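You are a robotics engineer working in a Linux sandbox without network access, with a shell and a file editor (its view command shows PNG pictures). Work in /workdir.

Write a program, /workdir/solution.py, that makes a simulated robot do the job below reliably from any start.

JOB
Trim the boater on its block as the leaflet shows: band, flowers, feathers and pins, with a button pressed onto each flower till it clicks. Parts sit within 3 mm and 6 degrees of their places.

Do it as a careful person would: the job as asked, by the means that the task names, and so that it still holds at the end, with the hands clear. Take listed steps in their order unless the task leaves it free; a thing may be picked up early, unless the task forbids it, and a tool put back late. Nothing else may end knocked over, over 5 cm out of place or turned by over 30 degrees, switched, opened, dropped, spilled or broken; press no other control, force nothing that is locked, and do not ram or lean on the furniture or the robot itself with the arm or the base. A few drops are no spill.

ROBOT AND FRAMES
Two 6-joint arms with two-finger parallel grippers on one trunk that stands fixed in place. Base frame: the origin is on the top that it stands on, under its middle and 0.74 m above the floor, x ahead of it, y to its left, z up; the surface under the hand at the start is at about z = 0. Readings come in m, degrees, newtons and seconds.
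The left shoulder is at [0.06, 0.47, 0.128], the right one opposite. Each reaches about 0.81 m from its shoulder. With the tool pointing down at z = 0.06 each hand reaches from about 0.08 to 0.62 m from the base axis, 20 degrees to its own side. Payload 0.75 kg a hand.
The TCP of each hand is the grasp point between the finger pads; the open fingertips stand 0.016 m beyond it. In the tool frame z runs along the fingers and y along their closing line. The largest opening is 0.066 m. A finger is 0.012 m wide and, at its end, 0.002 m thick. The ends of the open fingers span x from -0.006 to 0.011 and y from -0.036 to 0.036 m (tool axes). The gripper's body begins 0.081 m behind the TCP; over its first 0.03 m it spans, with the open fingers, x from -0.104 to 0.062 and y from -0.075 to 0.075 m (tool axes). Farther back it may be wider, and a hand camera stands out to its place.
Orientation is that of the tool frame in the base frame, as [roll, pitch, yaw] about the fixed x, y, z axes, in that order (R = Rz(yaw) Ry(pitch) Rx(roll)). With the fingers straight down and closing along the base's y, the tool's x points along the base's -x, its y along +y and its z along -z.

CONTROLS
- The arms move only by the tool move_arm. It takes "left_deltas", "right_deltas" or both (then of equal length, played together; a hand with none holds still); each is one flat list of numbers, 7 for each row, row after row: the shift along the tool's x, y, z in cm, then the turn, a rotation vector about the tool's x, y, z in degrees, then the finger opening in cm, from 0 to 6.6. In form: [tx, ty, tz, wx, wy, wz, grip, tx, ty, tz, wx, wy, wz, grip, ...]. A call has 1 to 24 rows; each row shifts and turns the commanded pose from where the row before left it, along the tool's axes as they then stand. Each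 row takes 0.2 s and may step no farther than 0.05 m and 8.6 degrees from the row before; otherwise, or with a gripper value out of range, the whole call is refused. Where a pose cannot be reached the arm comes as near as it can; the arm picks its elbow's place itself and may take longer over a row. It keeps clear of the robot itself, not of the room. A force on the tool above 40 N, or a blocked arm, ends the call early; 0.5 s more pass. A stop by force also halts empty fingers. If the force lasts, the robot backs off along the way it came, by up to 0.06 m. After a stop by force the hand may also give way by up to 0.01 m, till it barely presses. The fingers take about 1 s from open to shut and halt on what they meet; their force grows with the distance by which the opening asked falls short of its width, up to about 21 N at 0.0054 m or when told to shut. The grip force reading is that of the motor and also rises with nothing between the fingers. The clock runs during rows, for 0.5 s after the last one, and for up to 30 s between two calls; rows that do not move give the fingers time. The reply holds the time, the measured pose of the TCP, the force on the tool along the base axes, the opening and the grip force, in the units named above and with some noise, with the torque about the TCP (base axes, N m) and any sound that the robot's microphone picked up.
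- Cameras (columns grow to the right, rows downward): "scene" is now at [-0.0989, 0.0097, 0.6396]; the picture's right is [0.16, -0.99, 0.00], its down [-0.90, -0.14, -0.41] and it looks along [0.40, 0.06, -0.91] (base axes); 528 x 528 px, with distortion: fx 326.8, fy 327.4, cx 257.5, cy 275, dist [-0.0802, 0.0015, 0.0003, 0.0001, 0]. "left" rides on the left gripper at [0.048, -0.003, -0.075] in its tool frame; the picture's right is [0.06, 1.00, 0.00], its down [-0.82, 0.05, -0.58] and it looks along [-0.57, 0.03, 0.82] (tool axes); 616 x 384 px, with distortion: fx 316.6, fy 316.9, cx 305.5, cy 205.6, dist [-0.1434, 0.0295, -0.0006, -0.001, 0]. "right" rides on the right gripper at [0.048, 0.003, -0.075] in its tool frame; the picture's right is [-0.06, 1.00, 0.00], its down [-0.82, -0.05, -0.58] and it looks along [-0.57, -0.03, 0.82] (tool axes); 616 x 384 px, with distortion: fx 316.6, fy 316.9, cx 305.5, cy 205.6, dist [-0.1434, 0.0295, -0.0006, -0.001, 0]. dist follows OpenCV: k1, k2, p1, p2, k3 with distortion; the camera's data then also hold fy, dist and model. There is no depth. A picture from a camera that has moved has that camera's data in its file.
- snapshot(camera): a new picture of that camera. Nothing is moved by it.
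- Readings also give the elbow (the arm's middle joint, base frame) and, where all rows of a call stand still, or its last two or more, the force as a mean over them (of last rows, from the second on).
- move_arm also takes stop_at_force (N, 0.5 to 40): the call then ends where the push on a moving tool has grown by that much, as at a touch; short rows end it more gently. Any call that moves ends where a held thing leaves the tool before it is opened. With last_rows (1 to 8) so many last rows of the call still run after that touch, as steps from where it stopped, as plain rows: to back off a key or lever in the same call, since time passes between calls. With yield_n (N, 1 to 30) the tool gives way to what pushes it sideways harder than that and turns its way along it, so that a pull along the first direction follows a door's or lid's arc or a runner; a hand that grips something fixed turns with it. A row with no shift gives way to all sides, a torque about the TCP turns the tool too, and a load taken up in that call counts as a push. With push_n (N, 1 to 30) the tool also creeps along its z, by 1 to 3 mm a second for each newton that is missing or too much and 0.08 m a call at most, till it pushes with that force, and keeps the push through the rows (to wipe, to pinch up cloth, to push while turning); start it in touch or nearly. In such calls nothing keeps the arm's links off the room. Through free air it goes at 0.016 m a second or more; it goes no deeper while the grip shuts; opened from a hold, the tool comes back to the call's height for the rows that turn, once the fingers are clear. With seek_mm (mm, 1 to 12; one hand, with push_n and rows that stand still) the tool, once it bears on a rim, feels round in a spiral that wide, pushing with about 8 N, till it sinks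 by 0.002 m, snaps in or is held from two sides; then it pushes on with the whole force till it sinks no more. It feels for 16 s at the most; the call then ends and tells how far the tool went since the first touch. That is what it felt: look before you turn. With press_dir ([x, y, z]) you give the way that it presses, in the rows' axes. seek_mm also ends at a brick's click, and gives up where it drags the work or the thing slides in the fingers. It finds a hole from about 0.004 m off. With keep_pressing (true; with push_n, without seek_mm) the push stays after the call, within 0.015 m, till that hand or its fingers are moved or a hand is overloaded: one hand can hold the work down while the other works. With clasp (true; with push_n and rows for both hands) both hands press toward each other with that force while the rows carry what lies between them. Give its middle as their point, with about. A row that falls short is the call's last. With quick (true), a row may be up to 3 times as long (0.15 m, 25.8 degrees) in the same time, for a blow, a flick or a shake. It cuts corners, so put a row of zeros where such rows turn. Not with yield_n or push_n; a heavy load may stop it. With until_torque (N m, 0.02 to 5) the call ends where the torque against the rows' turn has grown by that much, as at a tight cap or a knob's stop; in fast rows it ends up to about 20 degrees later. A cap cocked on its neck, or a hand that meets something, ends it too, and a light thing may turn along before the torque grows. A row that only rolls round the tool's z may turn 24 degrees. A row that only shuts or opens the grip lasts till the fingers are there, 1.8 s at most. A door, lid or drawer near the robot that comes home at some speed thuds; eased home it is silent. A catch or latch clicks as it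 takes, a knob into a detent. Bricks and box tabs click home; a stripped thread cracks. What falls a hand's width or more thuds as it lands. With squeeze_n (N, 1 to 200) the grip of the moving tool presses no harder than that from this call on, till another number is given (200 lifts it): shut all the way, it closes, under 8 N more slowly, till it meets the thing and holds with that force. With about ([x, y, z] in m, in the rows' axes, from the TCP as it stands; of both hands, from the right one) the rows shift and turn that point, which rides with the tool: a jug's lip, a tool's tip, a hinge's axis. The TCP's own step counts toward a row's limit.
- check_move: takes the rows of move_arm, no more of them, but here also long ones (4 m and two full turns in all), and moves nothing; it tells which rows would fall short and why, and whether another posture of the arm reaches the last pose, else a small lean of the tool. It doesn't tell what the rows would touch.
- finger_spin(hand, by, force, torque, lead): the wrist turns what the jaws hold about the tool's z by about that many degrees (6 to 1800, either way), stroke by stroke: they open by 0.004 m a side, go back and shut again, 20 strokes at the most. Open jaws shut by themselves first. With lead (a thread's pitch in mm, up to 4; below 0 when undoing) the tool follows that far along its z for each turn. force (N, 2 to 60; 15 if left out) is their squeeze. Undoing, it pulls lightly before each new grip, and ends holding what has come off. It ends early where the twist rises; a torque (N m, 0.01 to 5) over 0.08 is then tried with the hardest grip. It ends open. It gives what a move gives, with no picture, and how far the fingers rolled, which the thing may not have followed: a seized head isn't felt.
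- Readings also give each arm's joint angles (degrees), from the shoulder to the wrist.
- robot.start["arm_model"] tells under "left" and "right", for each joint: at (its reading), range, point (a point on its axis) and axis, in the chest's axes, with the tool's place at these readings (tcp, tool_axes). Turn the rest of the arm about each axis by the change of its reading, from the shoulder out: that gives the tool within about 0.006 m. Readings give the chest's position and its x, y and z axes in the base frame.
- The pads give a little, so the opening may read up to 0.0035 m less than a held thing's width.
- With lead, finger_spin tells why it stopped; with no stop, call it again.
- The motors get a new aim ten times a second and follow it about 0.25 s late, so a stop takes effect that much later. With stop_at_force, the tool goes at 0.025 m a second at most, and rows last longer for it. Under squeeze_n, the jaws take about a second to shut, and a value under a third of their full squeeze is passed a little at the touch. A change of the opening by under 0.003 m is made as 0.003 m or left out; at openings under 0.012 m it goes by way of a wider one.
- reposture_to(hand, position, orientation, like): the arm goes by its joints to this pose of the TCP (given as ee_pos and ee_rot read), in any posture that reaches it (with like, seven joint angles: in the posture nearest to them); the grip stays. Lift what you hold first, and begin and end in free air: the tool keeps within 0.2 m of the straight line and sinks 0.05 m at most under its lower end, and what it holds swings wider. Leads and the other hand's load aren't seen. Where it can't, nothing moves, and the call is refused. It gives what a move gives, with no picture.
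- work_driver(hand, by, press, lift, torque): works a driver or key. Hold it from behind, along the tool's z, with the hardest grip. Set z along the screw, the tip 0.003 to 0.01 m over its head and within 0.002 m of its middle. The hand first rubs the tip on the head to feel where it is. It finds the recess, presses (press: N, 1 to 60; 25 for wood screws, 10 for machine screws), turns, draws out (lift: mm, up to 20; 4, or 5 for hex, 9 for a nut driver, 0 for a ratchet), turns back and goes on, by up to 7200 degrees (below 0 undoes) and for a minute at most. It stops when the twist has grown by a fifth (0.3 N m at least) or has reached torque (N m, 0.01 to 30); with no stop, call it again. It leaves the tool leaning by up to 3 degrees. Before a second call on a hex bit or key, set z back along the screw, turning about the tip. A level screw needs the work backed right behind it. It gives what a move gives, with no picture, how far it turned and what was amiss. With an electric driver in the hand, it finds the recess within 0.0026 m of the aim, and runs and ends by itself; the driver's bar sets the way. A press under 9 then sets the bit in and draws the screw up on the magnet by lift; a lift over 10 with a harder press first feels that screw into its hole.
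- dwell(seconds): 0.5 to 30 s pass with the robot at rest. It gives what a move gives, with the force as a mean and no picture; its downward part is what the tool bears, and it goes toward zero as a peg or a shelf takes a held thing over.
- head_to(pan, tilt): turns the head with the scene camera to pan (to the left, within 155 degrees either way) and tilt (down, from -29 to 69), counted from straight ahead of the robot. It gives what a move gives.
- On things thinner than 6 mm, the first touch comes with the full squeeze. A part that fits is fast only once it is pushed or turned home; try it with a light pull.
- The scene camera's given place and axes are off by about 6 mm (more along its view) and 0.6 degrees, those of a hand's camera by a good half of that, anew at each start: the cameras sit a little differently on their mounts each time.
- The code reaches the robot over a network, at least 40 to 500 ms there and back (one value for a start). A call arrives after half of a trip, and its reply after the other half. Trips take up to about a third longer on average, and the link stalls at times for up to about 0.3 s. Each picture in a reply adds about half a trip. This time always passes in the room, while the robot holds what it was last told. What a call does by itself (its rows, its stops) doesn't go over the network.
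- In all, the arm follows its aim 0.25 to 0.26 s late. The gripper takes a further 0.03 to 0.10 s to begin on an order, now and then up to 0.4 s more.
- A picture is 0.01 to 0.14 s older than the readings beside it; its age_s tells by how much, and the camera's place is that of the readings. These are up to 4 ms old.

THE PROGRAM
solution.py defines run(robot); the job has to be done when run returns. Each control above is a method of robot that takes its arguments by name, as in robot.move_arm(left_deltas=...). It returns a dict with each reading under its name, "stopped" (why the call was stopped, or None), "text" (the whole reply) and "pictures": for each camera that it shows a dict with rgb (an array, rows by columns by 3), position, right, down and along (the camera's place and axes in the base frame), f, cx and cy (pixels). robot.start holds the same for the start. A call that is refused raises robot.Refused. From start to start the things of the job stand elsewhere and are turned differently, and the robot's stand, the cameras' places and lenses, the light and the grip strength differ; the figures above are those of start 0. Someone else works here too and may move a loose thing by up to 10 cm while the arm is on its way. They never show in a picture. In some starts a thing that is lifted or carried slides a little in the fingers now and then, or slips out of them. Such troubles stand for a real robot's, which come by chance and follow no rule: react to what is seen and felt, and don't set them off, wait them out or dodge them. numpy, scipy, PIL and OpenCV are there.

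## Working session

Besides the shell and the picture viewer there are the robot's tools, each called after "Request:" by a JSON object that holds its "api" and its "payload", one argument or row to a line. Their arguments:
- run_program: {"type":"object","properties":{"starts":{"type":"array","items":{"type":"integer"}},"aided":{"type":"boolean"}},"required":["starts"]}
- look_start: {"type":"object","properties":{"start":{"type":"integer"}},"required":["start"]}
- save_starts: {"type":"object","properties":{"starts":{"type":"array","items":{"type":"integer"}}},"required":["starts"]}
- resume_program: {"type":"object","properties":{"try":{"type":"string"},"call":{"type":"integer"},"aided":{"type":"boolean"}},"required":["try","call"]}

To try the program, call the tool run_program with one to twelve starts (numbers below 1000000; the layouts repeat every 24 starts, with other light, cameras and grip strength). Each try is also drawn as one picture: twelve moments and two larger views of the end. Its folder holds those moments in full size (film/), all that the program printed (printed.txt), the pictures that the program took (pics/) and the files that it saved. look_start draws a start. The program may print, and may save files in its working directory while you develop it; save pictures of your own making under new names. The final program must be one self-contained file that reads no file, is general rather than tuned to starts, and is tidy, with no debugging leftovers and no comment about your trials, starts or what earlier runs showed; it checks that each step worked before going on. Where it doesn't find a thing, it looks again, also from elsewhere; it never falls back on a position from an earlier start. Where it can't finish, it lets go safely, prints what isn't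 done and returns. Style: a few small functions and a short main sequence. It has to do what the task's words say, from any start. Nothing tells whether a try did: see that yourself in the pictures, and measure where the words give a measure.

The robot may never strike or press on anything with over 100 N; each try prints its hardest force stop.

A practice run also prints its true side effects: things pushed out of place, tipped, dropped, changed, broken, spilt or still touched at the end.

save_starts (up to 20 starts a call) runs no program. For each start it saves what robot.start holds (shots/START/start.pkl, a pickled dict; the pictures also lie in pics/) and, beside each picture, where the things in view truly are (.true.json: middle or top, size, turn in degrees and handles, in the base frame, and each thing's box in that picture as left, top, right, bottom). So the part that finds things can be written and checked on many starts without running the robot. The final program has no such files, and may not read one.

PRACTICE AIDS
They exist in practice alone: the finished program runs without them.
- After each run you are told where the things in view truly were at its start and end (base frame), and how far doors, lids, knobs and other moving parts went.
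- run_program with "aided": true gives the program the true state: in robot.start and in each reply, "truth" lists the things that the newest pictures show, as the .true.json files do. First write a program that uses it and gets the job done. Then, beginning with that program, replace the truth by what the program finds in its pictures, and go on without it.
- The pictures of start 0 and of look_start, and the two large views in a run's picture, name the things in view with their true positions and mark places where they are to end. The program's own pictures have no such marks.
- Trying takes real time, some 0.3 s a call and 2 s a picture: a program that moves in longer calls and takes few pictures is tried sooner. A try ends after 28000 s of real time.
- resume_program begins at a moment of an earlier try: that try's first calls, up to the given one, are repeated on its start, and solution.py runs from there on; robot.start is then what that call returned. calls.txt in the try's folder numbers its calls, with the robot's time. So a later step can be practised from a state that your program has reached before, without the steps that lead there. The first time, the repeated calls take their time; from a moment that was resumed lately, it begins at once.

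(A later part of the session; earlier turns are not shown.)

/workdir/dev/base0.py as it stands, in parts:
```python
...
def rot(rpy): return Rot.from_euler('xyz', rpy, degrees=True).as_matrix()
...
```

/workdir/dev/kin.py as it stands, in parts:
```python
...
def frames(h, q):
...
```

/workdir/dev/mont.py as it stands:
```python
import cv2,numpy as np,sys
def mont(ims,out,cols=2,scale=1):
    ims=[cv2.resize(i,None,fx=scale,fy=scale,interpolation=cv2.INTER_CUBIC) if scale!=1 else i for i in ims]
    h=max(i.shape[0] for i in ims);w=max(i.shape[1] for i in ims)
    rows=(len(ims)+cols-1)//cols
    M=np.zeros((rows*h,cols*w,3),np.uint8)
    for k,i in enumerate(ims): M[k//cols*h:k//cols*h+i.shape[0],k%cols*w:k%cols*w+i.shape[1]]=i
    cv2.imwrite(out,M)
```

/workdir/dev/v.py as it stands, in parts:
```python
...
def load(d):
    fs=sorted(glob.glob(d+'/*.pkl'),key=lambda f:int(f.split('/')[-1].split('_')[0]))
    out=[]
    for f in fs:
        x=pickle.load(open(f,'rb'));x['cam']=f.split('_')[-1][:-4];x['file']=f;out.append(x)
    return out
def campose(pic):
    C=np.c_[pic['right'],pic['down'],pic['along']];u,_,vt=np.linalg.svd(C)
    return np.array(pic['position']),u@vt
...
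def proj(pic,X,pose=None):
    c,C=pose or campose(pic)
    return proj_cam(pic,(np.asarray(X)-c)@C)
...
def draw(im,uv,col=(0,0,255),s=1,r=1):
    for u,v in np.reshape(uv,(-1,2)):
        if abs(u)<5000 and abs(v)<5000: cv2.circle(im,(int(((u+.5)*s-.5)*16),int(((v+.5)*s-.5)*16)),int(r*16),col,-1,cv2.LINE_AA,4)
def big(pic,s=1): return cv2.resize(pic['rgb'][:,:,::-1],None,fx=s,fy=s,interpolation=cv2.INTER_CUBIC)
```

View /workdir/pics/a.png

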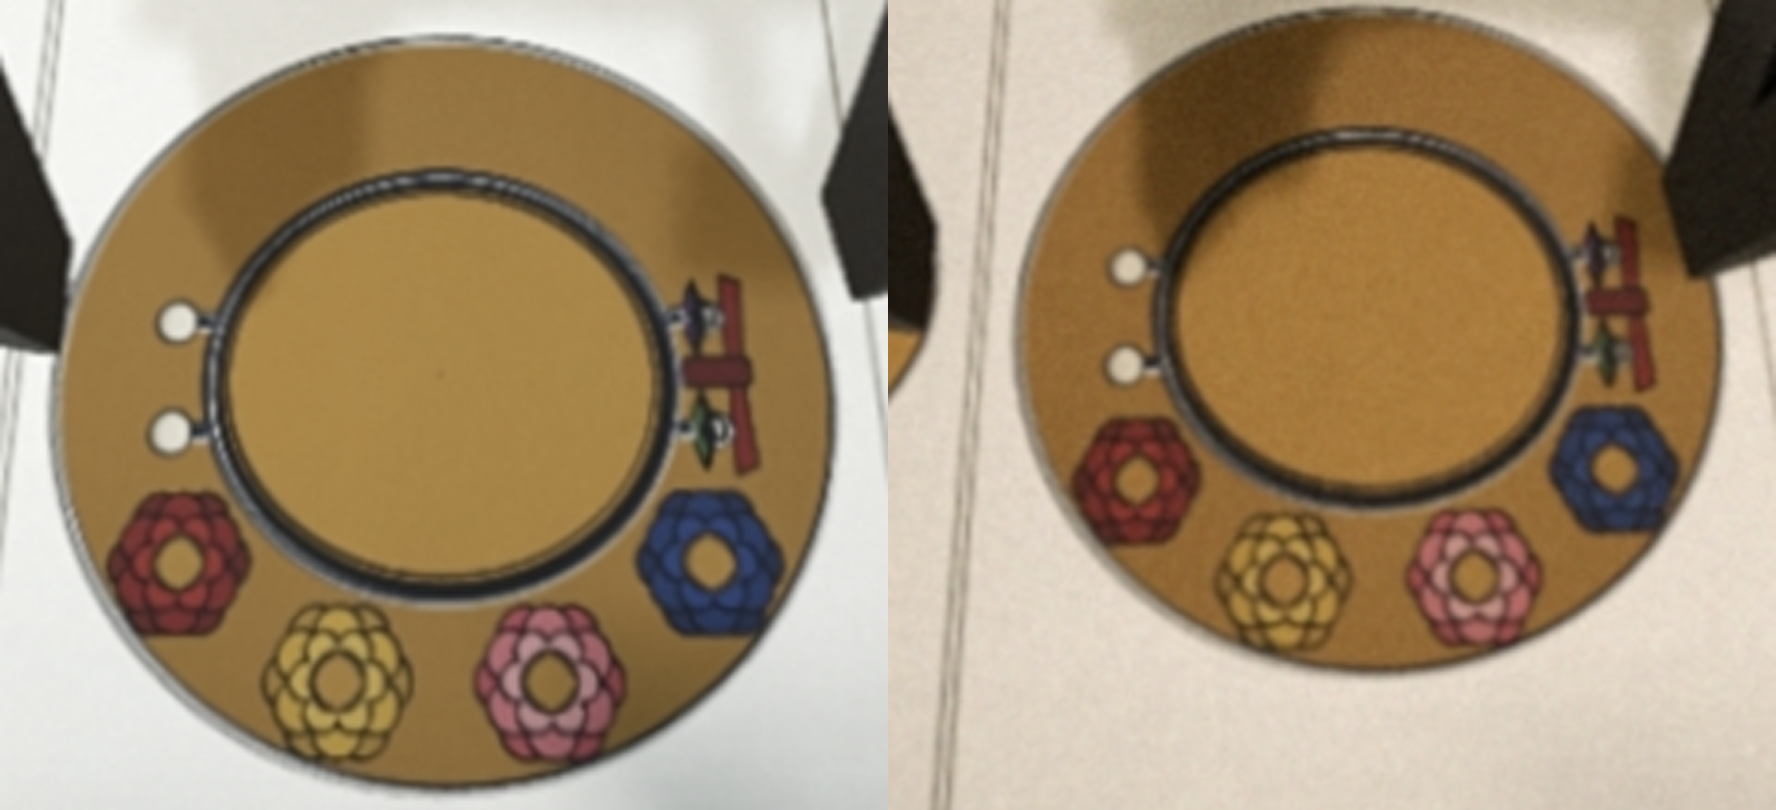

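View /workdir/pics/b.png

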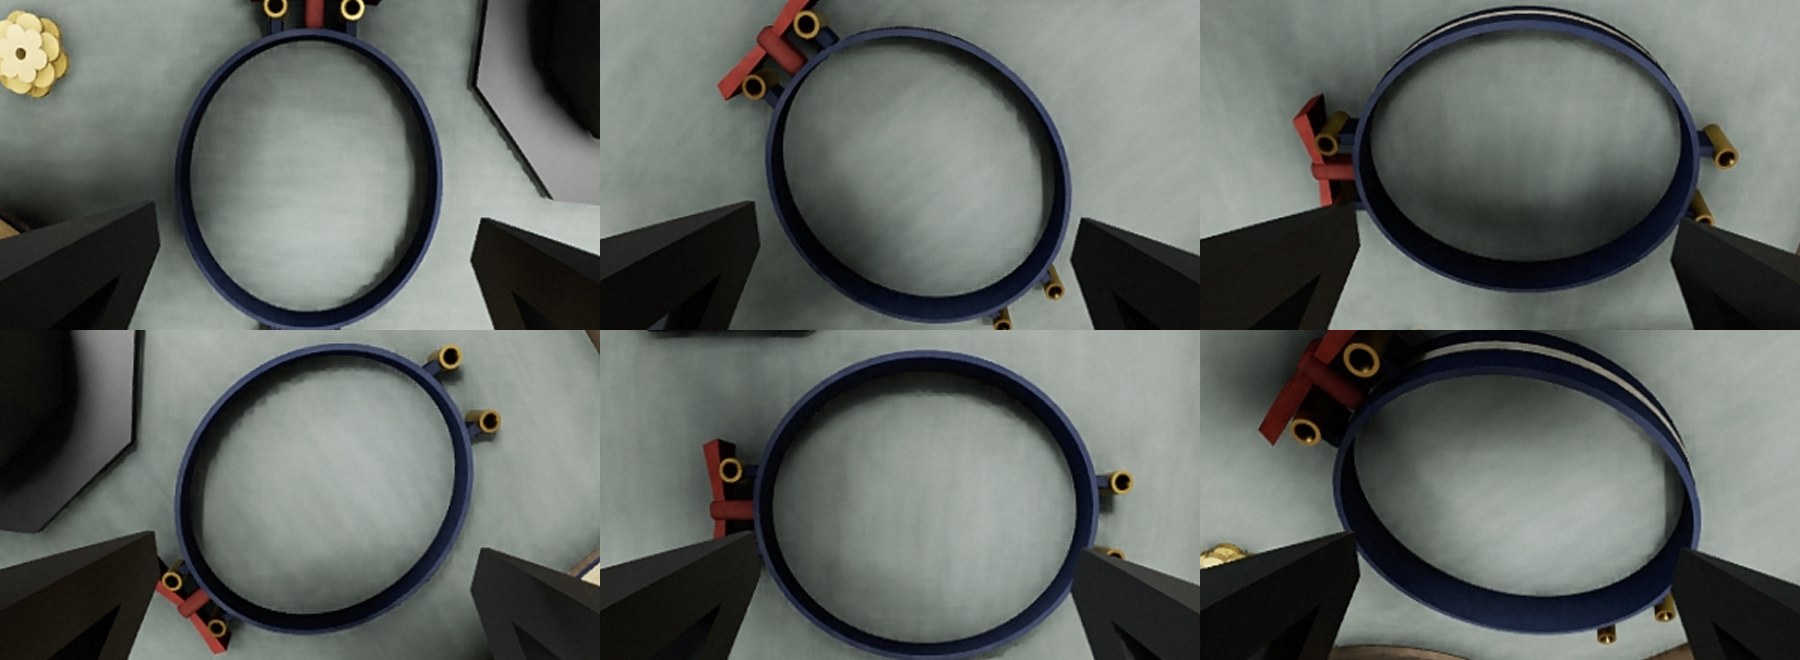

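```bash
cd /workdir; python3 -c "
exec(open('dev/v.py').read())
D=load('runs/005_start0')
def crop(i,x,y,w=120,h=90,s=5):
    im=D[i]['pic']['rgb'][::-1,::-1,::-1]
    return cv2.resize(im[y:y+h,x:x+w],None,fx=s,fy=s,interpolation=cv2.INTER_CUBIC)
mont([crop(10,300,280),crop(10,420,230),crop(13,280,90),crop(16,130,10),crop(12,215,250),crop(17,190,225),crop(17,70,250),crop(16,250,285),crop(13,210,290)],'pics/a.png',3)
"

```

```text
(no output)
```

View /workdir/pics/a.png

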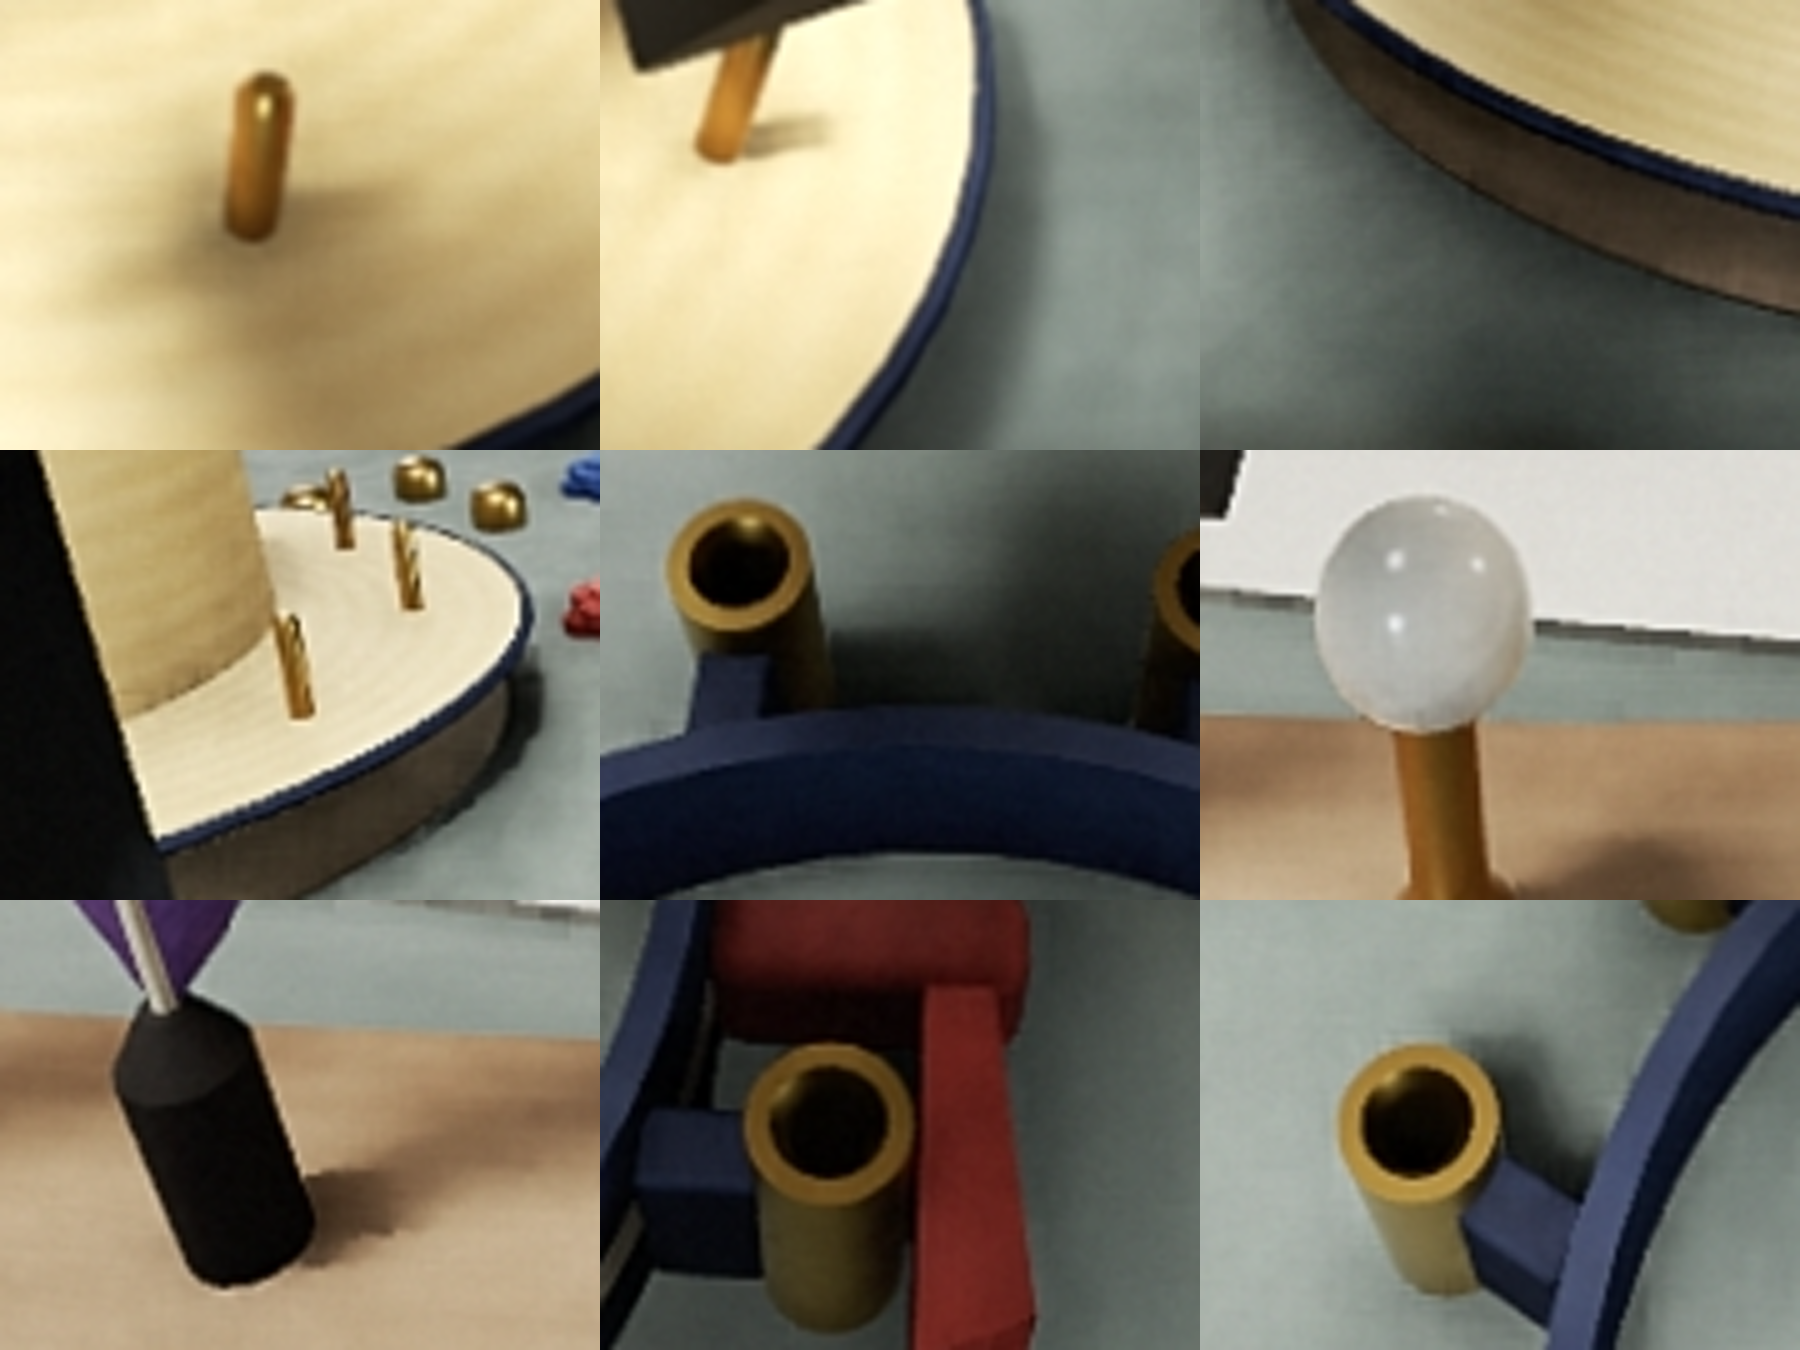

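```bash
cd /workdir; cat > dev/edge.py <<'EOF'
def unit(v): return v/np.maximum(np.linalg.norm(v,axis=-1,keepdims=True),1e-12)
def ring(a,b,z,n,c=(0,0)):
    t=np.linspace(0,2*np.pi,n,endpoint=False)
    X=np.c_[c[0]+a*np.cos(t),c[1]+b*np.sin(t),np.full(n,z)]
    return X,unit(np.c_[-a*np.sin(t),b*np.cos(t),np.zeros(n)])
def sample(img,uv):
    return cv2.remap(img,uv[...,0].astype(np.float32),uv[...,1].astype(np.float32),cv2.INTER_LINEAR,borderMode=cv2.BORDER_REPLICATE)
def search(img,uv,n,reach,minstep=8):
    s=np.arange(-reach-2,reach+2.1,0.5)
    t=n[:,::-1]*[1,-1]
    P=uv[:,None]+s[None,:,None]*n[:,None]
    prof=sum(sample(img,P+k*t[:,None]) for k in (-1,0,1))/3
    d=prof[:,:-3]-prof[:,3:]; sm=(s[:-3]+s[3:])/2
    k=np.argmax((d*np.exp(-0.5*(sm/reach)**2))[:,1:-1],1)+1;i=np.arange(len(uv))
    for _ in range(2):
        k=np.clip(k+np.argmax(np.c_[d[i,k-1],d[i,k],d[i,k+1]],1)-1,1,len(sm)-2)
    a,b,c=d[i,k-1],d[i,k],d[i,k+1]
    off=sm[k]+0.5*np.clip(0.5*(a-c)/np.minimum(a-2*b+c,-1e-6),-1,1)
    return off,b,(b>minstep)&(b>=a)&(b>=c)
def behind_cyl(X,eye,a,b,z0,z1,c=(0,0)):
    s=np.linspace(0.002,1,60)**2
    P=X[:,None]+s[None,:,None]*(eye-X)[:,None]
    return ((((P[...,0]-c[0])/a)**2+((P[...,1]-c[1])/b)**2<1)&(P[...,2]>z0)&(P[...,2]<z1)).any(1)
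def cyl_sides(c,r,z0,z1,eye,n=6):
    d=eye[:2]-c[:2];L=np.linalg.norm(d);d=d/L;p=np.array([-d[1],d[0]]);k=min(r/L,0.99)
    X=[];T=[]
    for sg in (1,-1):
        xy=c[:2]+r*(k*d+sg*np.sqrt(1-k*k)*p)
        X.append(np.c_[np.tile(xy,(n,1)),np.linspace(z0,z1,n)]);T.append(np.tile([0,0,sg],(n,1)))
    return np.vstack(X),np.vstack(T).astype(float)
def normals(pic,X,T,pose):
    uv=proj(pic,X,pose);t=unit(proj(pic,X+1e-4*T,pose)-uv)
    return uv,np.c_[-t[:,1],t[:,0]]
def moved(pose,d,about):
    R=Rot.from_rotvec(d[3:]).as_matrix()
    return about+R@(pose[0]-about)+d[:3],R@pose[1]
def finger_mask(D):
    g=np.max([d['pic']['rgb'].max(2) for d in D],0) if 0 else np.percentile([d['pic']['rgb'].mean(2) for d in D],80,axis=0)
    m=(g<85).astype(np.uint8);m[:100]=0
    return cv2.dilate(m,np.ones((9,9)))>0
EOF
cat > dev/ba1.py <<'EOF'
exec(open('/workdir/dev/v.py').read());exec(open('/workdir/dev/edge.py').read())
from scipy.optimize import least_squares
G0=dict(a=.1235,b=.1335,zb=.028,p1x=-.0575,p1y=.092,p2x=-.0955,p2y=.0365,pr=.0024,ph=.018,ca=.067,cb=.077,ct=.086)
def hat_edges(G,eye):
    out=[]
    X,T=ring(G['a'],G['b'],G['zb'],160)
    # torus inner boundary
    out.append(('brim',X,T,~behind_cyl(X,eye,.071,.081,0.02,.09)))
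    for px,py in ((G['p1x'],G['p1y']),(G['p2x'],G['p2y']),(G['p2x'],-G['p2y']),(G['p1x'],-G['p1y'])):
        c=np.array([px,py,0])
        X,T=cyl_sides(c,G['pr'],.028+.002,.028+G['ph']-.003,eye)
        ok=~behind_cyl(X,eye,.071,.081,0.02,.09)
        out.append(('peg',X,-T,ok))
        v=unit(eye-c-[0,0,.028+G['ph']]);up=unit(np.array([0,0,1.])-v*v[2]);sd=np.cross(up,v)
        an=np.radians([-35,0,35])[:,None]
        X=c+[0,0,.028+G['ph']-G['pr']]+G['pr']*(np.cos(an)*up+np.sin(an)*sd);T=-np.sin(an)*up+np.cos(an)*sd
        out.append(('tip',X,T,~behind_cyl(X,eye,.071,.081,0.02,.09)))
        X,T=ring(G['pr'],G['pr'],G['zb'],1,c);d=unit((eye-c)*[1,1,0]);p=np.cross([0,0,1],d)
        X=c+[0,0,.028]+G['pr']*(np.cos(an)*d+np.sin(an)*p);T=-np.sin(an)*d+np.cos(an)*p
        out.append(('foot',X,-T,~behind_cyl(X,eye,.071,.081,0.02,.09)))
    return out
def measure(d,H,G,pose,reach,mask,kinds):
    pic=d['pic'];rgb=pic['rgb'].astype(np.float32);res=[]
    for k,X,T,ok in hat_edges(G,pose[0]-H):
        uv,n=normals(pic,X+H,T,pose)
        img=rgb[...,0].copy() if k=='brim' else rgb[...,2].copy()
        off,st,g=search(img,uv,n,reach if k=='brim' else max(reach,2),30 if k=='brim' else 15)
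        p=uv+off[:,None]*n
        ins=(p[:,0]>3)&(p[:,0]<612)&(p[:,1]>3)&(p[:,1]<380)
        pi=np.clip(np.round(p).astype(int),0,[615,383])
        g&=ok&ins&~mask[pi[:,1],pi[:,0]]&(k in kinds)
        res.append((p,n,g))
    return [np.concatenate(x) for x in zip(*res)]
def resid(pic,H,G,pose,m):
    X=np.vstack([e[1] for e in hat_edges_fast(G,pose[0]-H)])
    return ((proj(pic,X[m[2]]+H,pose)-m[0][m[2]])*m[1][m[2]]).sum(1)
def hat_edges_fast(G,eye):
    global behind_cyl
    b=behind_cyl;behind_cyl=lambda X,*a:np.zeros(len(X),bool)
    o=hat_edges(G,eye);behind_cyl=b;return o
def fit1(d,H,G,mask,pose=None,stages=((20,'brim'),(10,'brim'),(5,'brim'),(8,'brim peg'),(5,'brim peg tip foot'),(3,'brim peg tip foot'),(2,'brim peg tip foot'))):
    p0=campose(d['pic']);tcp=np.array(d['read'][d['cam']+'_ee_pos']);x=np.zeros(6) if pose is None else pose
    for reach,kinds in stages:
        m=measure(d,H,G,moved(p0,x,tcp),reach,mask,kinds)
        f=lambda x:np.r_[resid(d['pic'],H,G,moved(p0,x,tcp),m),x[:3]/.01*reach/3,x[3:]/.05*reach/3]
        x=least_squares(f,x,loss='cauchy',f_scale=reach/4,x_scale=[.001]*3+[.01]*3).x
    return x,m,p0,tcp
if __name__=='__main__':
    D=load('runs/006_start0');H=np.array([.292,.02,0]);ims=[]
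    for cam in ('right','left'):
        DD=[d for d in D[1:45] if d['cam']==cam];mask=finger_mask(DD)
        for d in DD[::4]:
            x,m,p0,tcp=fit1(d,H,G0,mask)
            pose=moved(p0,x,tcp);r=resid(d['pic'],H,G0,pose,m)
            print(cam,np.round(x[:3]*1000,1),np.round(np.degrees(x[3:]),2),len(r),np.median(abs(r)).round(2))
            im=big(d['pic'],1.5)
            for k,X,T,ok in hat_edges(G0,pose[0]-H): draw(im,proj(d['pic'],X[ok]+H,pose),(255,0,0),1.5,.7)
            draw(im,m[0][m[2]],(0,0,255),1.5,.7);ims.append(im[:330,160:760])
    mont(ims,'pics/a.png',3)
EOF
python3 dev/ba1.py
```

```text
right [2.6 8.1 5.1] [-0.27 -1.55  1.9 ] 134 0.13
right [-1.9  3.8 -0.2] [ 0.11 -0.74  1.4 ] 153 0.1
right [0.  5.4 1.8] [-1.18 -1.53  6.07] 99 0.13
right [-2.4  3.5  0.7] [ 0.16 -1.02  1.23] 116 0.12
right [ 0.4  2.1 -1.4] [ 0.29 -3.44  3.74] 124 0.1
right [-1.8 10.1  0.1] [-2.73 -3.6   1.84] 125 0.11
left [-4.   3.9 -4.4] [-2.82  0.12  0.36] 91 0.26
left [-1.9  2.4 -3.8] [-1.53  0.53 -0.63] 99 0.2
left [-0.6 -3.2 -1. ] [-0.96  1.21  0.74] 122 0.12
left [ 3.5 -0.1 -3.1] [-0.77  1.07 -1.42] 166 0.11
left [ 4.  -5.3 -2. ] [ 0.49  1.04 -0.06] 160 0.16
left [ 0.9 -4.6 -0.2] [-0.41  1.11  0.65] 97 0.12
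```

View /workdir/pics/a.png

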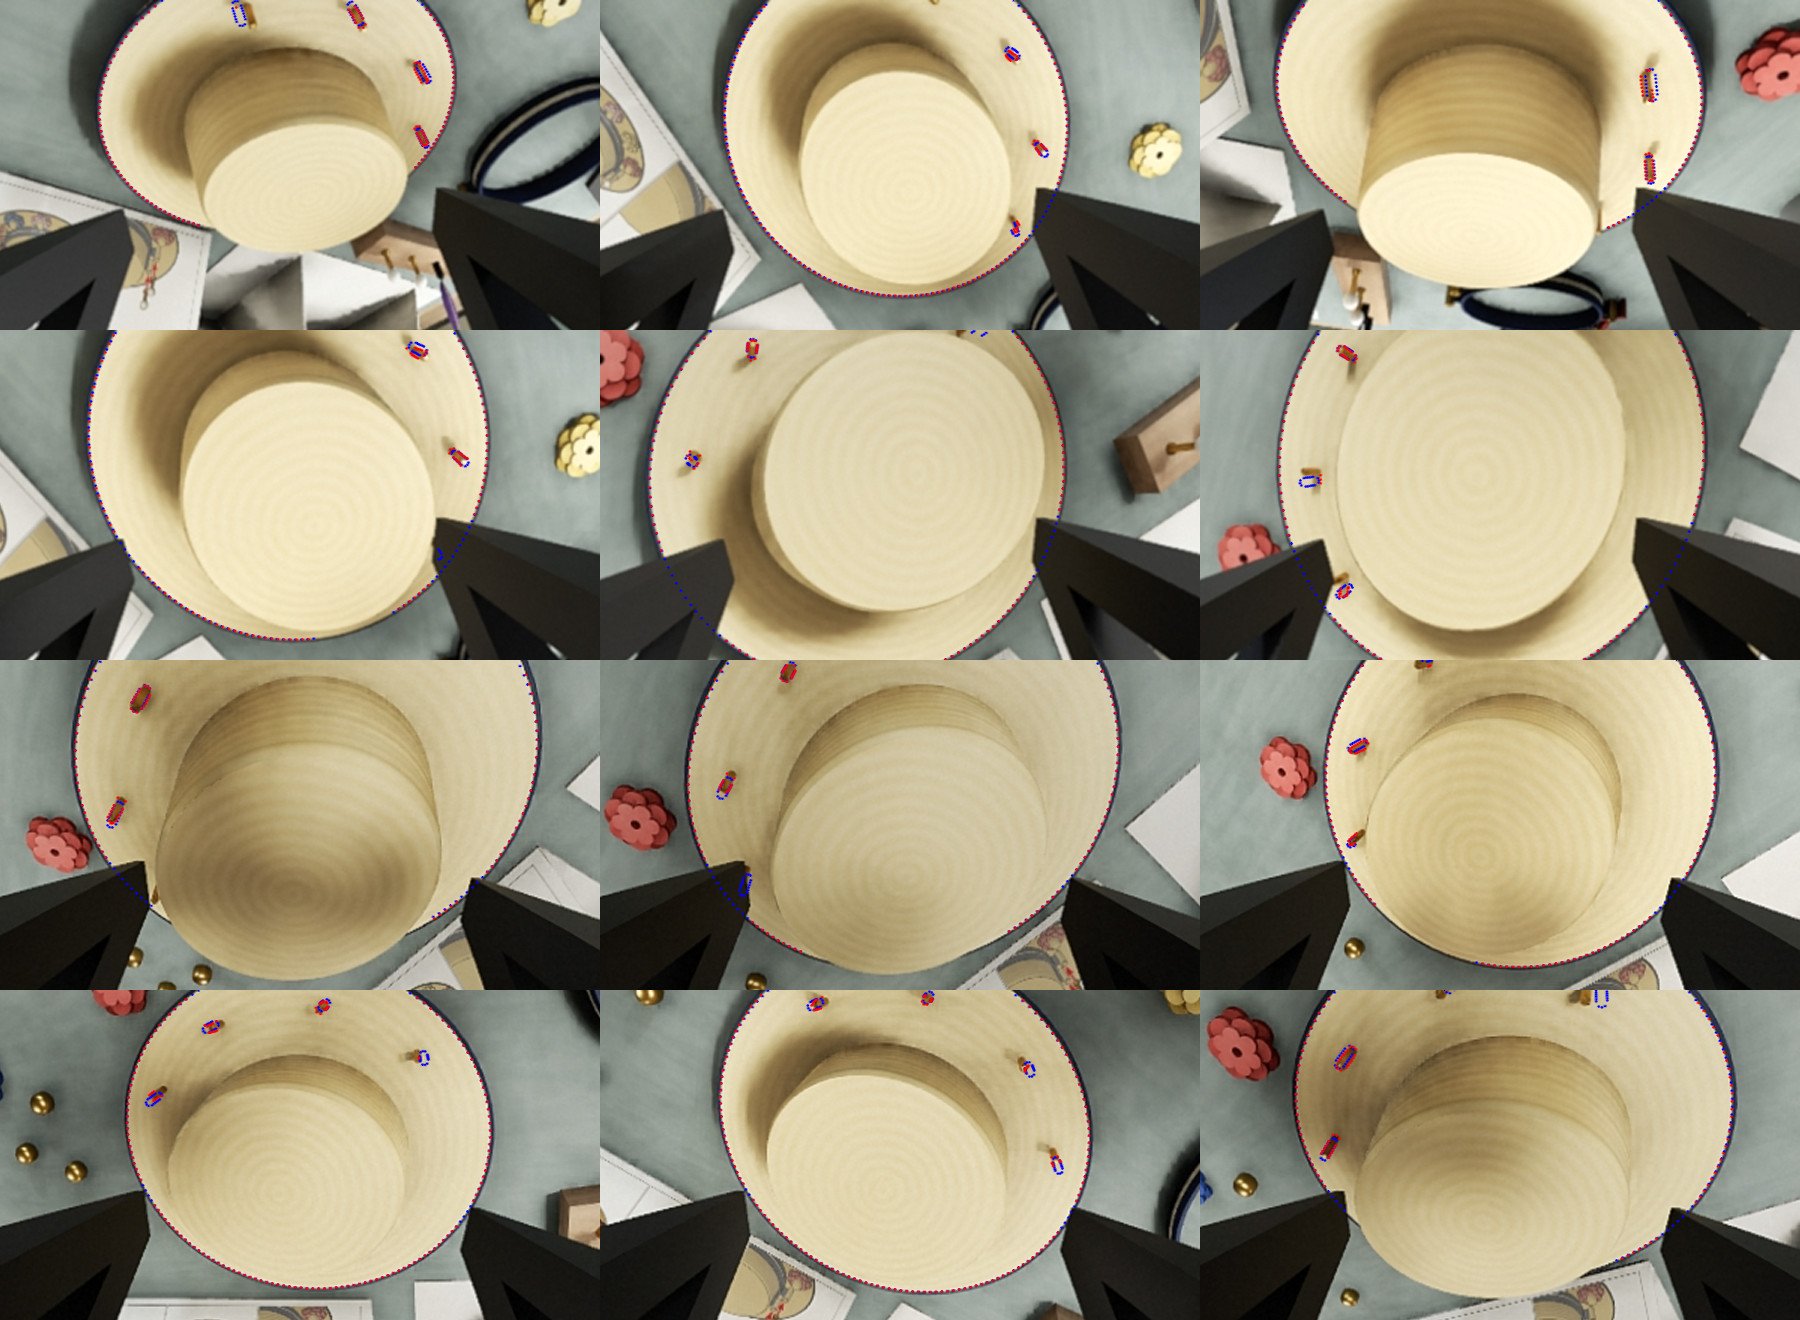

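```bash
cd /workdir; cat > dev/ba2.py <<'EOF'
exec(open('/workdir/dev/ba1.py').read().split("if __name__")[0])
from scipy.sparse import lil_matrix
def blob(pic,uv,rad,kind,mask):
    r=int(rad*2.2+8);u,v=np.round(uv).astype(int)
    if not(rad+3<u<613-rad and rad+3<v<380-rad):return None
    x0,y0=max(u-r,0),max(v-r,0)
    w=pic['rgb'][y0:v+r,x0:u+r].astype(np.float32);mk=mask[y0:v+r,x0:u+r]
    w=cv2.GaussianBlur(w,(0,0),.7);s=w.sum(2)+30
    if kind=='button':
        f=(w[...,0]-w[...,2])/s;m=f>np.median(f)+.09
    elif kind=='peg':
        f=(w[...,0]-w[...,2])/s;m=f>np.median(f)+.08
    else:
        ch=w/s[...,None];f=np.linalg.norm(ch-np.median(np.vstack([ch[0],ch[-1],ch[:,0],ch[:,-1]]),0),axis=2);m=f>.035
    n,l,st,c=cv2.connectedComponentsWithStats(m.astype(np.uint8))
    best=None
    for i in range(1,n):
        b=(l==i).astype(np.uint8)
        cn=cv2.convexHull(cv2.findNonZero(b));M=cv2.moments(cn)
        if M['m00']<4 or st[i,0]==0 or st[i,1]==0 or st[i,0]+st[i,2]>=m.shape[1] or st[i,1]+st[i,3]>=m.shape[0] or (mk&(b>0)).any():continue
        a=M['m00']/(np.pi*rad*rad)
        if not (.5<a<1.5 or kind=='peg' and .1<a<1.5):continue
        p=np.array([M['m10'],M['m01']])/M['m00']+[x0,y0]
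        if best is None or np.linalg.norm(p-uv)<np.linalg.norm(best-uv):best=p
    return best
def pegs(G): return np.array([[G['p1x'],G['p1y']],[G['p2x'],G['p2y']],[G['p2x'],-G['p2y']],[G['p1x'],-G['p1y']]])
views=[]
for run,H in (('runs/006_start0',[.292,.02,0]),('runs/006_start7',[.342,.02,0])):
    D=load(run);H=np.array(H)
    T=json.load(open(f"shots/{run.split('start')[1]}/pics/000_scene.true.json"))['things']
    L=[(np.array(t['centre'])*[1,1,0]+[0,0,.0065 if 'button' in t['name'] else .0045],'button' if 'button' in t['name'] else 'flower') for t in T if 'button' in t['name'] or 'flower' in t['name']]
    for cam in ('right','left'):
        DD=[d for d in D[1:45] if d['cam']==cam];mask=finger_mask(DD)
        for d in DD: views.append(dict(d=d,H=H,L=L,mask=mask,x=np.zeros(6),run=run,p0=campose(d['pic']),tcp=np.array(d['read'][cam+'_ee_pos'])))
G=dict(G0);keys=['a','b','zb','p1x','p1y','p2x','p2y','pr','ph']
def vres(v,G,x,w):
    pose=moved(v['p0'],x,v['tcp']);pic=v['d']['pic']
    r=[resid(pic,v['H'],G,pose,v['m'])/.3]
    if v['lm']: r.append((proj(pic,np.array([a for a,b in v['lm']]),pose)-[b for a,b in v['lm']]).ravel()/.7)
    if v['pm']: r.append((proj(pic,np.c_[pegs(G),[.028+G['ph']/2]*4][[a for a,b in v['pm']]]+v['H'],pose)-[b for a,b in v['pm']]).ravel()/.7)
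    return np.concatenate(r+[x[:3]/.01,x[3:]/.05])
def rw(r): return 1/np.sqrt(1+(r/2)**2)
for it,(reach,kinds) in enumerate(((20,'brim'),(8,'brim'),(4,'brim'),(3,'brim'),(3,'brim peg tip foot'),(2,'brim peg tip foot'),(2,'brim peg tip foot'))):
    for v in views:
        pose=moved(v['p0'],v['x'],v['tcp']);pic=v['d']['pic']
        v['m']=measure(v['d'],v['H'],G,pose,reach,v['mask'],kinds);v['lm']=[];v['pm']=[]
        for X,k in v['L']:
            z=((X-pose[0])@pose[1])[2]
            if z<.05 or behind_cyl(X[None]-v['H'],pose[0]-v['H'],.15,.16,0.005,.03)[0] or behind_cyl(X[None]-v['H'],pose[0]-v['H'],.09,.1,0,.1)[0]:continue
            p=blob(pic,proj(pic,X,pose),(.009 if k=='button' else .02)*316/z,k,v['mask'])
            if p is not None:v['lm'].append((X,p))
        if 1<=it<4:
          for i,X in enumerate(np.c_[pegs(G),[.037]*4]):
            if behind_cyl(X[None],pose[0]-v['H'],.078,.088,0,.09)[0]:continue
            X=X+v['H'];p=blob(pic,proj(pic,X,pose),.006*316/((X-pose[0])@pose[1])[2],'peg',v['mask'])
            if p is not None:v['pm'].append((i,p))
    for inner in range(4):
        kk=keys if it>=4 else keys[:7] if it>=2 else []
        S=np.eye(len(kk))/.005**2;bb=np.zeros(len(kk));st=[]
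        for v in views:
            r=vres(v,G,v['x'],0);w=rw(r/(reach/2));w[-6:]=1
            Jx=np.array([(vres(v,G,v['x']+1e-5*e,0)-r)/1e-5 for e in np.eye(6)]).T*w[:,None]
            Jg=np.array([(vres(v,{**G,k:G[k]+1e-5},v['x'],0)-r)/1e-5 for k in kk]).reshape(len(kk),len(r)).T*w[:,None]
            A=np.linalg.inv(Jx.T@Jx);B=Jx.T@Jg;r=r*w
            S+=Jg.T@Jg-B.T@A@B;bb+=Jg.T@r-B.T@A@Jx.T@r;st.append((A,B,Jx.T@r));v['cov']=A
        dg=-np.linalg.solve(S,bb) if kk else np.zeros(0)
        for k,e in zip(kk,dg):G[k]+=e
        for v,(A,B,g) in zip(views,st):v['x']=v['x']-A@(g+B@dg)
    print(it,{k:round(x*1000,2) for k,x in G.items()},np.mean([len(v['lm']) for v in views]),np.mean([len(v['pm']) for v in views]),np.median(np.abs(np.concatenate([vres(v,G,v['x'],0) for v in views]))),flush=True)
pickle.dump((G,views),open('dev/ba2.pkl','wb'))
for v in views[:44:2]:
    h=v['d']['cam'];print(h,np.delete(v['d']['read'][h+'_joint angles'],2),np.round(v['x'][:3]*1000,1),np.round(np.degrees(v['x'][3:]),2),np.round(np.degrees(np.sqrt(np.diag(v['cov'])[3:])),2))
EOF
time python3 dev/ba2.py
```

```text
0 {'a': 123.5, 'b': 133.5, 'zb': 28.0, 'p1x': -57.5, 'p1y': 92.0, 'p2x': -95.5, 'p2y': 36.5, 'pr': 2.4, 'ph': 18.0, 'ca': 67.0, 'cb': 77.0, 'ct': 86.0} 1.7954545454545454 0.0 0.2565133707062454
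1 {'a': 123.5, 'b': 133.5, 'zb': 28.0, 'p1x': -57.5, 'p1y': 92.0, 'p2x': -95.5, 'p2y': 36.5, 'pr': 2.4, 'ph': 18.0, 'ca': 67.0, 'cb': 77.0, 'ct': 86.0} 2.0 1.7045454545454546 0.24089535634424464
2 {'a': np.float64(124.64), 'b': np.float64(134.44), 'zb': np.float64(28.08), 'p1x': np.float64(-60.41), 'p1y': np.float64(87.76), 'p2x': np.float64(-95.08), 'p2y': np.float64(34.08), 'pr': 2.4, 'ph': 18.0, 'ca': 67.0, 'cb': 77.0, 'ct': 86.0} 2.022727272727273 1.7386363636363635 0.2051306782496761
3 {'a': np.float64(124.71), 'b': np.float64(134.5), 'zb': np.float64(27.98), 'p1x': np.float64(-60.45), 'p1y': np.float64(87.77), 'p2x': np.float64(-95.19), 'p2y': np.float64(34.05), 'pr': 2.4, 'ph': 18.0, 'ca': 67.0, 'cb': 77.0, 'ct': 86.0} 2.034090909090909 1.7727272727272727 0.2125111900456774
4 {'a': np.float64(125.05), 'b': np.float64(134.96), 'zb': np.float64(27.22), 'p1x': np.float64(-60.58), 'p1y': np.float64(88.25), 'p2x': np.float64(-95.69), 'p2y': np.float64(34.18), 'pr': np.float64(2.36), 'ph': np.float64(18.1), 'ca': 67.0, 'cb': 77.0, 'ct': 86.0} 2.034090909090909 0.0 0.26875919607993953
5 {'a': np.float64(125.08), 'b': np.float64(135.02), 'zb': np.float64(27.23), 'p1x': np.float64(-60.61), 'p1y': np.float64(88.29), 'p2x': np.float64(-95.72), 'p2y': np.float64(34.17), 'pr': np.float64(2.37), 'ph': np.float64(18.66), 'ca': 67.0, 'cb': 77.0, 'ct': 86.0} 2.034090909090909 0.0 0.26322945026132627
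6 {'a': np.float64(125.09), 'b': np.float64(135.03), 'zb': np.float64(27.22), 'p1x': np.float64(-60.62), 'p1y': np.float64(88.29), 'p2x': np.float64(-95.72), 'p2y': np.float64(34.17), 'pr': np.float64(2.37), 'ph': np.float64(18.75), 'ca': 67.0, 'cb': 77.0, 'ct': 86.0} 2.034090909090909 0.0 0.26646964978207277
right [ 70.2 -21.9 116.7  -3.6  52.3  31.3] [1.1 5.1 7.3] [-0.35 -1.7   2.31] [0.06 0.06 0.03]
right [ 59.2  26.5  53.6   2.6  92.2 -81.9] [-4.4  0.2  4. ] [-1.56 -0.96  2.02] [0.11 0.1  0.1 ]
right [ 59.6  21.4  48.2   5.1 106.1  -6. ] [-1.2  4.   3.9] [-0.23 -0.61  1.71] [0.1  0.09 0.07]
right [57.5 21.7 51.5 15.7 95.2 97. ] [4.6 1.7 2.5] [-0.26 -2.27  1.78] [0.13 0.14 0.09]
right [ 38.1   0.6 105.1  35.9  59.9 -84. ] [-5.9  1.3  2.7] [-1.14 -1.08  3.03] [0.08 0.05 0.07]
right [ 59.5  31.4  43.1   7.4 104.9   2. ] [-0.7  4.3  4.2] [-0.05 -0.55  1.77] [0.1  0.09 0.09]
right [58.2 21.  58.5  8.1 95.5 -2.1] [-0.7  4.1  4.1] [-0.22 -0.79  1.88] [0.1  0.08 0.09]
right [ 84.6  10.   76.9 -17.9  79.8  92.7] [3.7 4.7 8.7] [ 0.06 -1.93  2.01] [0.04 0.07 0.03]
right [50.6 14.9 74.1 25.4 79.1 71.7] [3.6 2.9 2.2] [-0.16 -2.23  2.16] [0.11 0.1  0.09]
right [ 53.8  24.7  60.6  20.2  83.8 119.5] [ 4.1 -1.   1.1] [-0.37 -2.37  1.8 ] [0.12 0.12 0.08]
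right [ 55.9  33.9  41.9  16.8  96.7 125.6] [ 5.5 -0.8  1.7] [-0.34 -2.05  1.65] [0.13 0.11 0.09]
left [ 59.7  -2.  100.6   3.1  62.8  -9.2] [-0.6 -2.2  1.9] [-0.64  1.   -0.21] [0.1  0.06 0.06]
left [ 56.   30.9  49.5   4.8 101.6 -61.3] [-2.9  0.   2. ] [-0.75  0.96 -0.64] [0.08 0.09 0.08]
left [68.9  6.5 83.2 -6.7 80.3 13.3] [ 0.4 -1.4  1.2] [-0.45  1.37 -0.44] [0.08 0.06 0.05]
left [ 84.5  18.8  59.3 -17.   95.2 116. ] [5.  2.  1.7] [-0.35  1.51 -0.75] [0.05 0.06 0.04]
left [54.8  9.  74.8  9.8 89.5  7.3] [-0.2 -1.9  1.7] [-0.87  1.01 -0.62] [0.08 0.07 0.06]
left [ 62.6   8.   86.9  -1.1  73.6 -10.7] [-0.9 -1.9  1.4] [-0.53  1.15 -0.29] [0.08 0.07 0.06]
left [68.9  4.3 75.1 -0.7 89.2 56.1] [ 3.  -1.   1.1] [-0.59  1.42 -0.71] [0.05 0.05 0.03]
left [ 67.2  36.9  41.4  -9.1 107.6 -38. ] [-1.  -0.1  0.8] [-0.38  1.42 -0.66] [0.08 0.08 0.06]
left [ 76.5  22.5  50.1  -8.7 100.8 102.1] [4.4 1.5 1.9] [-0.59  1.39 -0.81] [0.05 0.06 0.04]
left [ 51.9  20.1  67.9   9.6  89.3 -58.2] [-3.  -1.1  2.2] [-0.83  0.83 -0.42] [0.07 0.08 0.07]
left [ 70.9  -5.8 102.5  -7.5  63.5  37.4] [ 1.9 -1.5  1.8] [-0.47  1.33 -0.34] [0.06 0.06 0.04]
real	0m36.629s
user	0m35.630s
sys	0m0.979s
```

```bash
cd /workdir; cat > dev/kfit.py <<'EOF'
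exec(open('/workdir/dev/v.py').read());exec(open('/workdir/dev/edge.py').read())
np.set_printoptions(linewidth=200,suppress=True,precision=2)
G,views=pickle.load(open('dev/ba2.pkl','rb'))
def basis(h,q,tcp,R):
    fr,p,Rt=frames(h,q)
    tw=[np.r_[np.cross(a,tcp-o),a] for o,a in fr]
    ms=[((fr[1][0]+fr[2][0])/2,.8,1),((fr[2][0]+fr[4][0])/2,.75,2),(p-Rt[:,2]*.12,.75,5)]
    tq=[sum(np.cross(c-o,[0,0,-9.8*m])@a for c,m,k in ms if k>=j) for j,(o,a) in enumerate(fr)]
    return tw,np.array(tq)
for run in ('runs/006_start0','runs/006_start7'):
  for h in ('right','left'):
    V=[v for v in views if v['run']==run and v['d']['cam']==h]
    for mode in ('off','off grav','off sgn','off grav sgn','off grav sgn dir'):
        A=[];b=[];W=[];qp=None
        for v in V:
            q=np.delete(v['d']['read'][h+'_joint angles'],2);R=rot(v['d']['read'][h+'_ee_rot'])
            tw,tq=basis(h,q,v['tcp'],R);cam=v['p0'][0]
            cols=[t*np.pi/180 for t in tw]+[np.r_[R[:,i]*.001,0,0,0] for i in range(3)]+[np.r_[np.cross(R[:,i],v['tcp']-cam),R[:,i]]*np.pi/180 for i in range(3)]
            pr=[2]*6+[4]*3+[.4]*3
            if 'grav' in mode: cols+=[tw[j]*tq[j]*np.pi/180 for j in (1,2,3,4)];pr+=[1]*4
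            if 'sgn' in mode: cols+=[tw[j]*np.tanh(tq[j]/.02)*np.pi/180 for j in (3,4)];pr+=[1]*2
            if 'dir' in mode: cols+=[tw[j]*(np.sign(q[j]-qp[j]) if qp is not None else 0)*np.pi/180 for j in range(6)];pr+=[1]*6
            qp=q
            A.append(np.array(cols).T);b.append(v['x']);W.append(np.linalg.cholesky(np.linalg.inv(v['cov']+np.diag([.0003]*3+[.001]*3)**2)).T)
        AA=np.vstack([w@a for w,a in zip(W,A)]+[np.diag(1/np.array(pr))]);bb=np.concatenate([w@x for w,x in zip(W,b)]+[np.zeros(len(pr))])
        th=np.linalg.lstsq(AA,bb,rcond=None)[0]
        r=np.array([x-a@th for a,x in zip(A,b)])*np.r_[[1000]*3,[57.3]*3]
        print(run[-6:],h,mode,'rms',r.std(0),'chi',np.sqrt(np.mean((AA@th-bb)**2)).round(2));print('     ',th[:6],th[6:9],th[9:12],th[12:])
EOF
python3 dev/kfit.py
```

```text
start0 right off rms [0.61 0.5  0.53 0.11 0.1  0.08] chi 1.07
      [ 0.63  0.29 -0.96 -1.54  0.69 -1.5 ] [-3.23  2.68 -1.79] [-0.78 -0.01 -0.  ] []
start0 right off grav rms [0.61 0.51 0.42 0.12 0.11 0.08] chi 0.95
      [ 0.63  0.59 -0.32 -1.54  0.62 -1.48] [-3.18  2.6  -2.29] [-0.79 -0.03 -0.03] [-0.04 -0.18 -0.3   0.11]
start0 right off sgn rms [0.58 0.49 0.52 0.11 0.11 0.08] chi 1.03
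      [ 0.63  0.31 -0.95 -1.55  0.55 -1.49] [-3.17  2.67 -2.01] [-0.79 -0.   -0.01] [-0.04  0.12]
start0 right off grav sgn rms [0.61 0.51 0.42 0.11 0.11 0.08] chi 0.94
      [ 0.63  0.59 -0.3  -1.55  0.55 -1.48] [-3.16  2.6  -2.27] [-0.79 -0.03 -0.03] [-0.04 -0.19 -0.25  0.05 -0.01  0.09]
start0 right off grav sgn dir rms [0.57 0.49 0.41 0.11 0.11 0.07] chi 0.9
      [ 0.63  0.62  0.05 -1.55  0.59 -1.47] [-3.09  2.59 -2.21] [-0.79 -0.03 -0.04] [-0.05 -0.3  -0.25  0.13 -0.01  0.06 -0.01  0.    0.01 -0.01 -0.02 -0.02]
start0 left off rms [0.48 0.5  0.46 0.12 0.09 0.07] chi 1.09
      [-0.63 -0.53  0.17  1.35  0.08 -1.01] [-3.44 -1.46  1.73] [0.13 0.34 0.05] []
start0 left off grav rms [0.48 0.5  0.44 0.12 0.09 0.07] chi 1.03
      [-0.64 -0.21  2.07  1.36 -0.01 -1.02] [-3.43 -1.47  1.3 ] [0.13 0.34 0.05] [-0.05 -0.55 -0.05  0.06]
start0 left off sgn rms [0.47 0.5  0.46 0.13 0.09 0.07] chi 1.08
      [-0.63 -0.53  0.17  1.35  0.07 -1.01] [-3.44 -1.45  1.68] [0.13 0.34 0.06] [-0.01 -0.  ]
start0 left off grav sgn rms [0.47 0.51 0.44 0.12 0.09 0.07] chi 1.02
      [-0.64 -0.21  2.05  1.36 -0.01 -1.02] [-3.42 -1.48  1.28] [0.13 0.34 0.06] [-0.05 -0.54  0.11 -0.11 -0.02  0.02]
start0 left off grav sgn dir rms [0.47 0.47 0.45 0.12 0.09 0.07] chi 0.97
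      [-0.64 -0.33  1.57  1.36 -0.01 -1.02] [-3.36 -1.46  1.18] [0.13 0.34 0.05] [-0.03 -0.4   0.13 -0.27 -0.02  0.03 -0.02 -0.03 -0.01  0.    0.   -0.01]
start7 right off rms [0.47 0.98 0.84 0.17 0.17 0.08] chi 1.68
      [ 1.35 -0.27  0.54 -1.97 -1.75 -0.75] [ 1.75  2.43 -4.55] [ 0.23 -0.39 -0.02] []
start7 right off grav rms [0.51 0.95 0.67 0.2  0.17 0.08] chi 1.54
      [ 1.34 -0.55  1.43 -1.95 -1.74 -0.79] [ 1.67  2.55 -4.22] [ 0.26 -0.38 -0.  ] [ 0.03 -0.24  0.27 -0.23]
start7 right off sgn rms [0.48 0.94 0.83 0.18 0.17 0.09] chi 1.65
      [ 1.35 -0.29  0.53 -1.96 -0.87 -0.76] [ 1.69  2.47 -4.27] [ 0.23 -0.4  -0.02] [ 0.04 -0.84]
start7 right off grav sgn rms [0.52 0.95 0.67 0.2  0.17 0.08] chi 1.53
      [ 1.34 -0.55  1.41 -1.95 -1.49 -0.79] [ 1.67  2.55 -4.22] [ 0.26 -0.38 -0.  ] [ 0.03 -0.24  0.27 -0.23 -0.   -0.25]
start7 right off grav sgn dir rms [0.51 0.95 0.66 0.2  0.15 0.09] chi 1.46
      [ 1.35 -0.62  0.85 -1.96 -1.49 -0.77] [ 1.64  2.59 -4.08] [ 0.25 -0.38 -0.01] [ 0.04 -0.07  0.33 -0.11 -0.   -0.26  0.01 -0.02 -0.04  0.01  0.01 -0.02]
start7 left off rms [0.62 0.58 0.55 0.09 0.09 0.06] chi 1.28
      [ 1.13  0.36 -0.44 -3.11 -0.03  1.21] [-0.9  -4.37  1.84] [-0.39 -0.16 -0.04] []
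start7 left off grav rms [0.57 0.48 0.37 0.09 0.13 0.06] chi 0.98
      [ 1.13  0.74 -0.78 -3.12 -0.1   1.25] [-0.66 -4.27  0.84] [-0.39 -0.17 -0.01] [-0.04  0.11 -0.9  -0.33]
start7 left off sgn rms [0.58 0.48 0.55 0.09 0.11 0.06] chi 1.16
      [ 1.13  0.4  -0.41 -3.12 -0.09  1.21] [-0.72 -4.35  1.32] [-0.4  -0.13 -0.03] [-0.09 -0.02]
start7 left off grav sgn rms [0.57 0.45 0.38 0.09 0.13 0.06] chi 0.96
      [ 1.14  0.73 -0.75 -3.13 -0.05  1.25] [-0.67 -4.27  0.89] [-0.38 -0.17 -0.01] [-0.04  0.09 -0.92 -0.13  0.01 -0.06]
start7 left off grav sgn dir rms [0.54 0.4  0.34 0.09 0.12 0.06] chi 0.89
      [ 1.15  0.86 -0.6  -3.14 -0.03  1.26] [-0.56 -4.14  0.81] [-0.38 -0.18 -0.  ] [-0.06  0.04 -0.9  -0.24 -0.01 -0.06 -0.03  0.02 -0.   -0.04 -0.03 -0.04]
```

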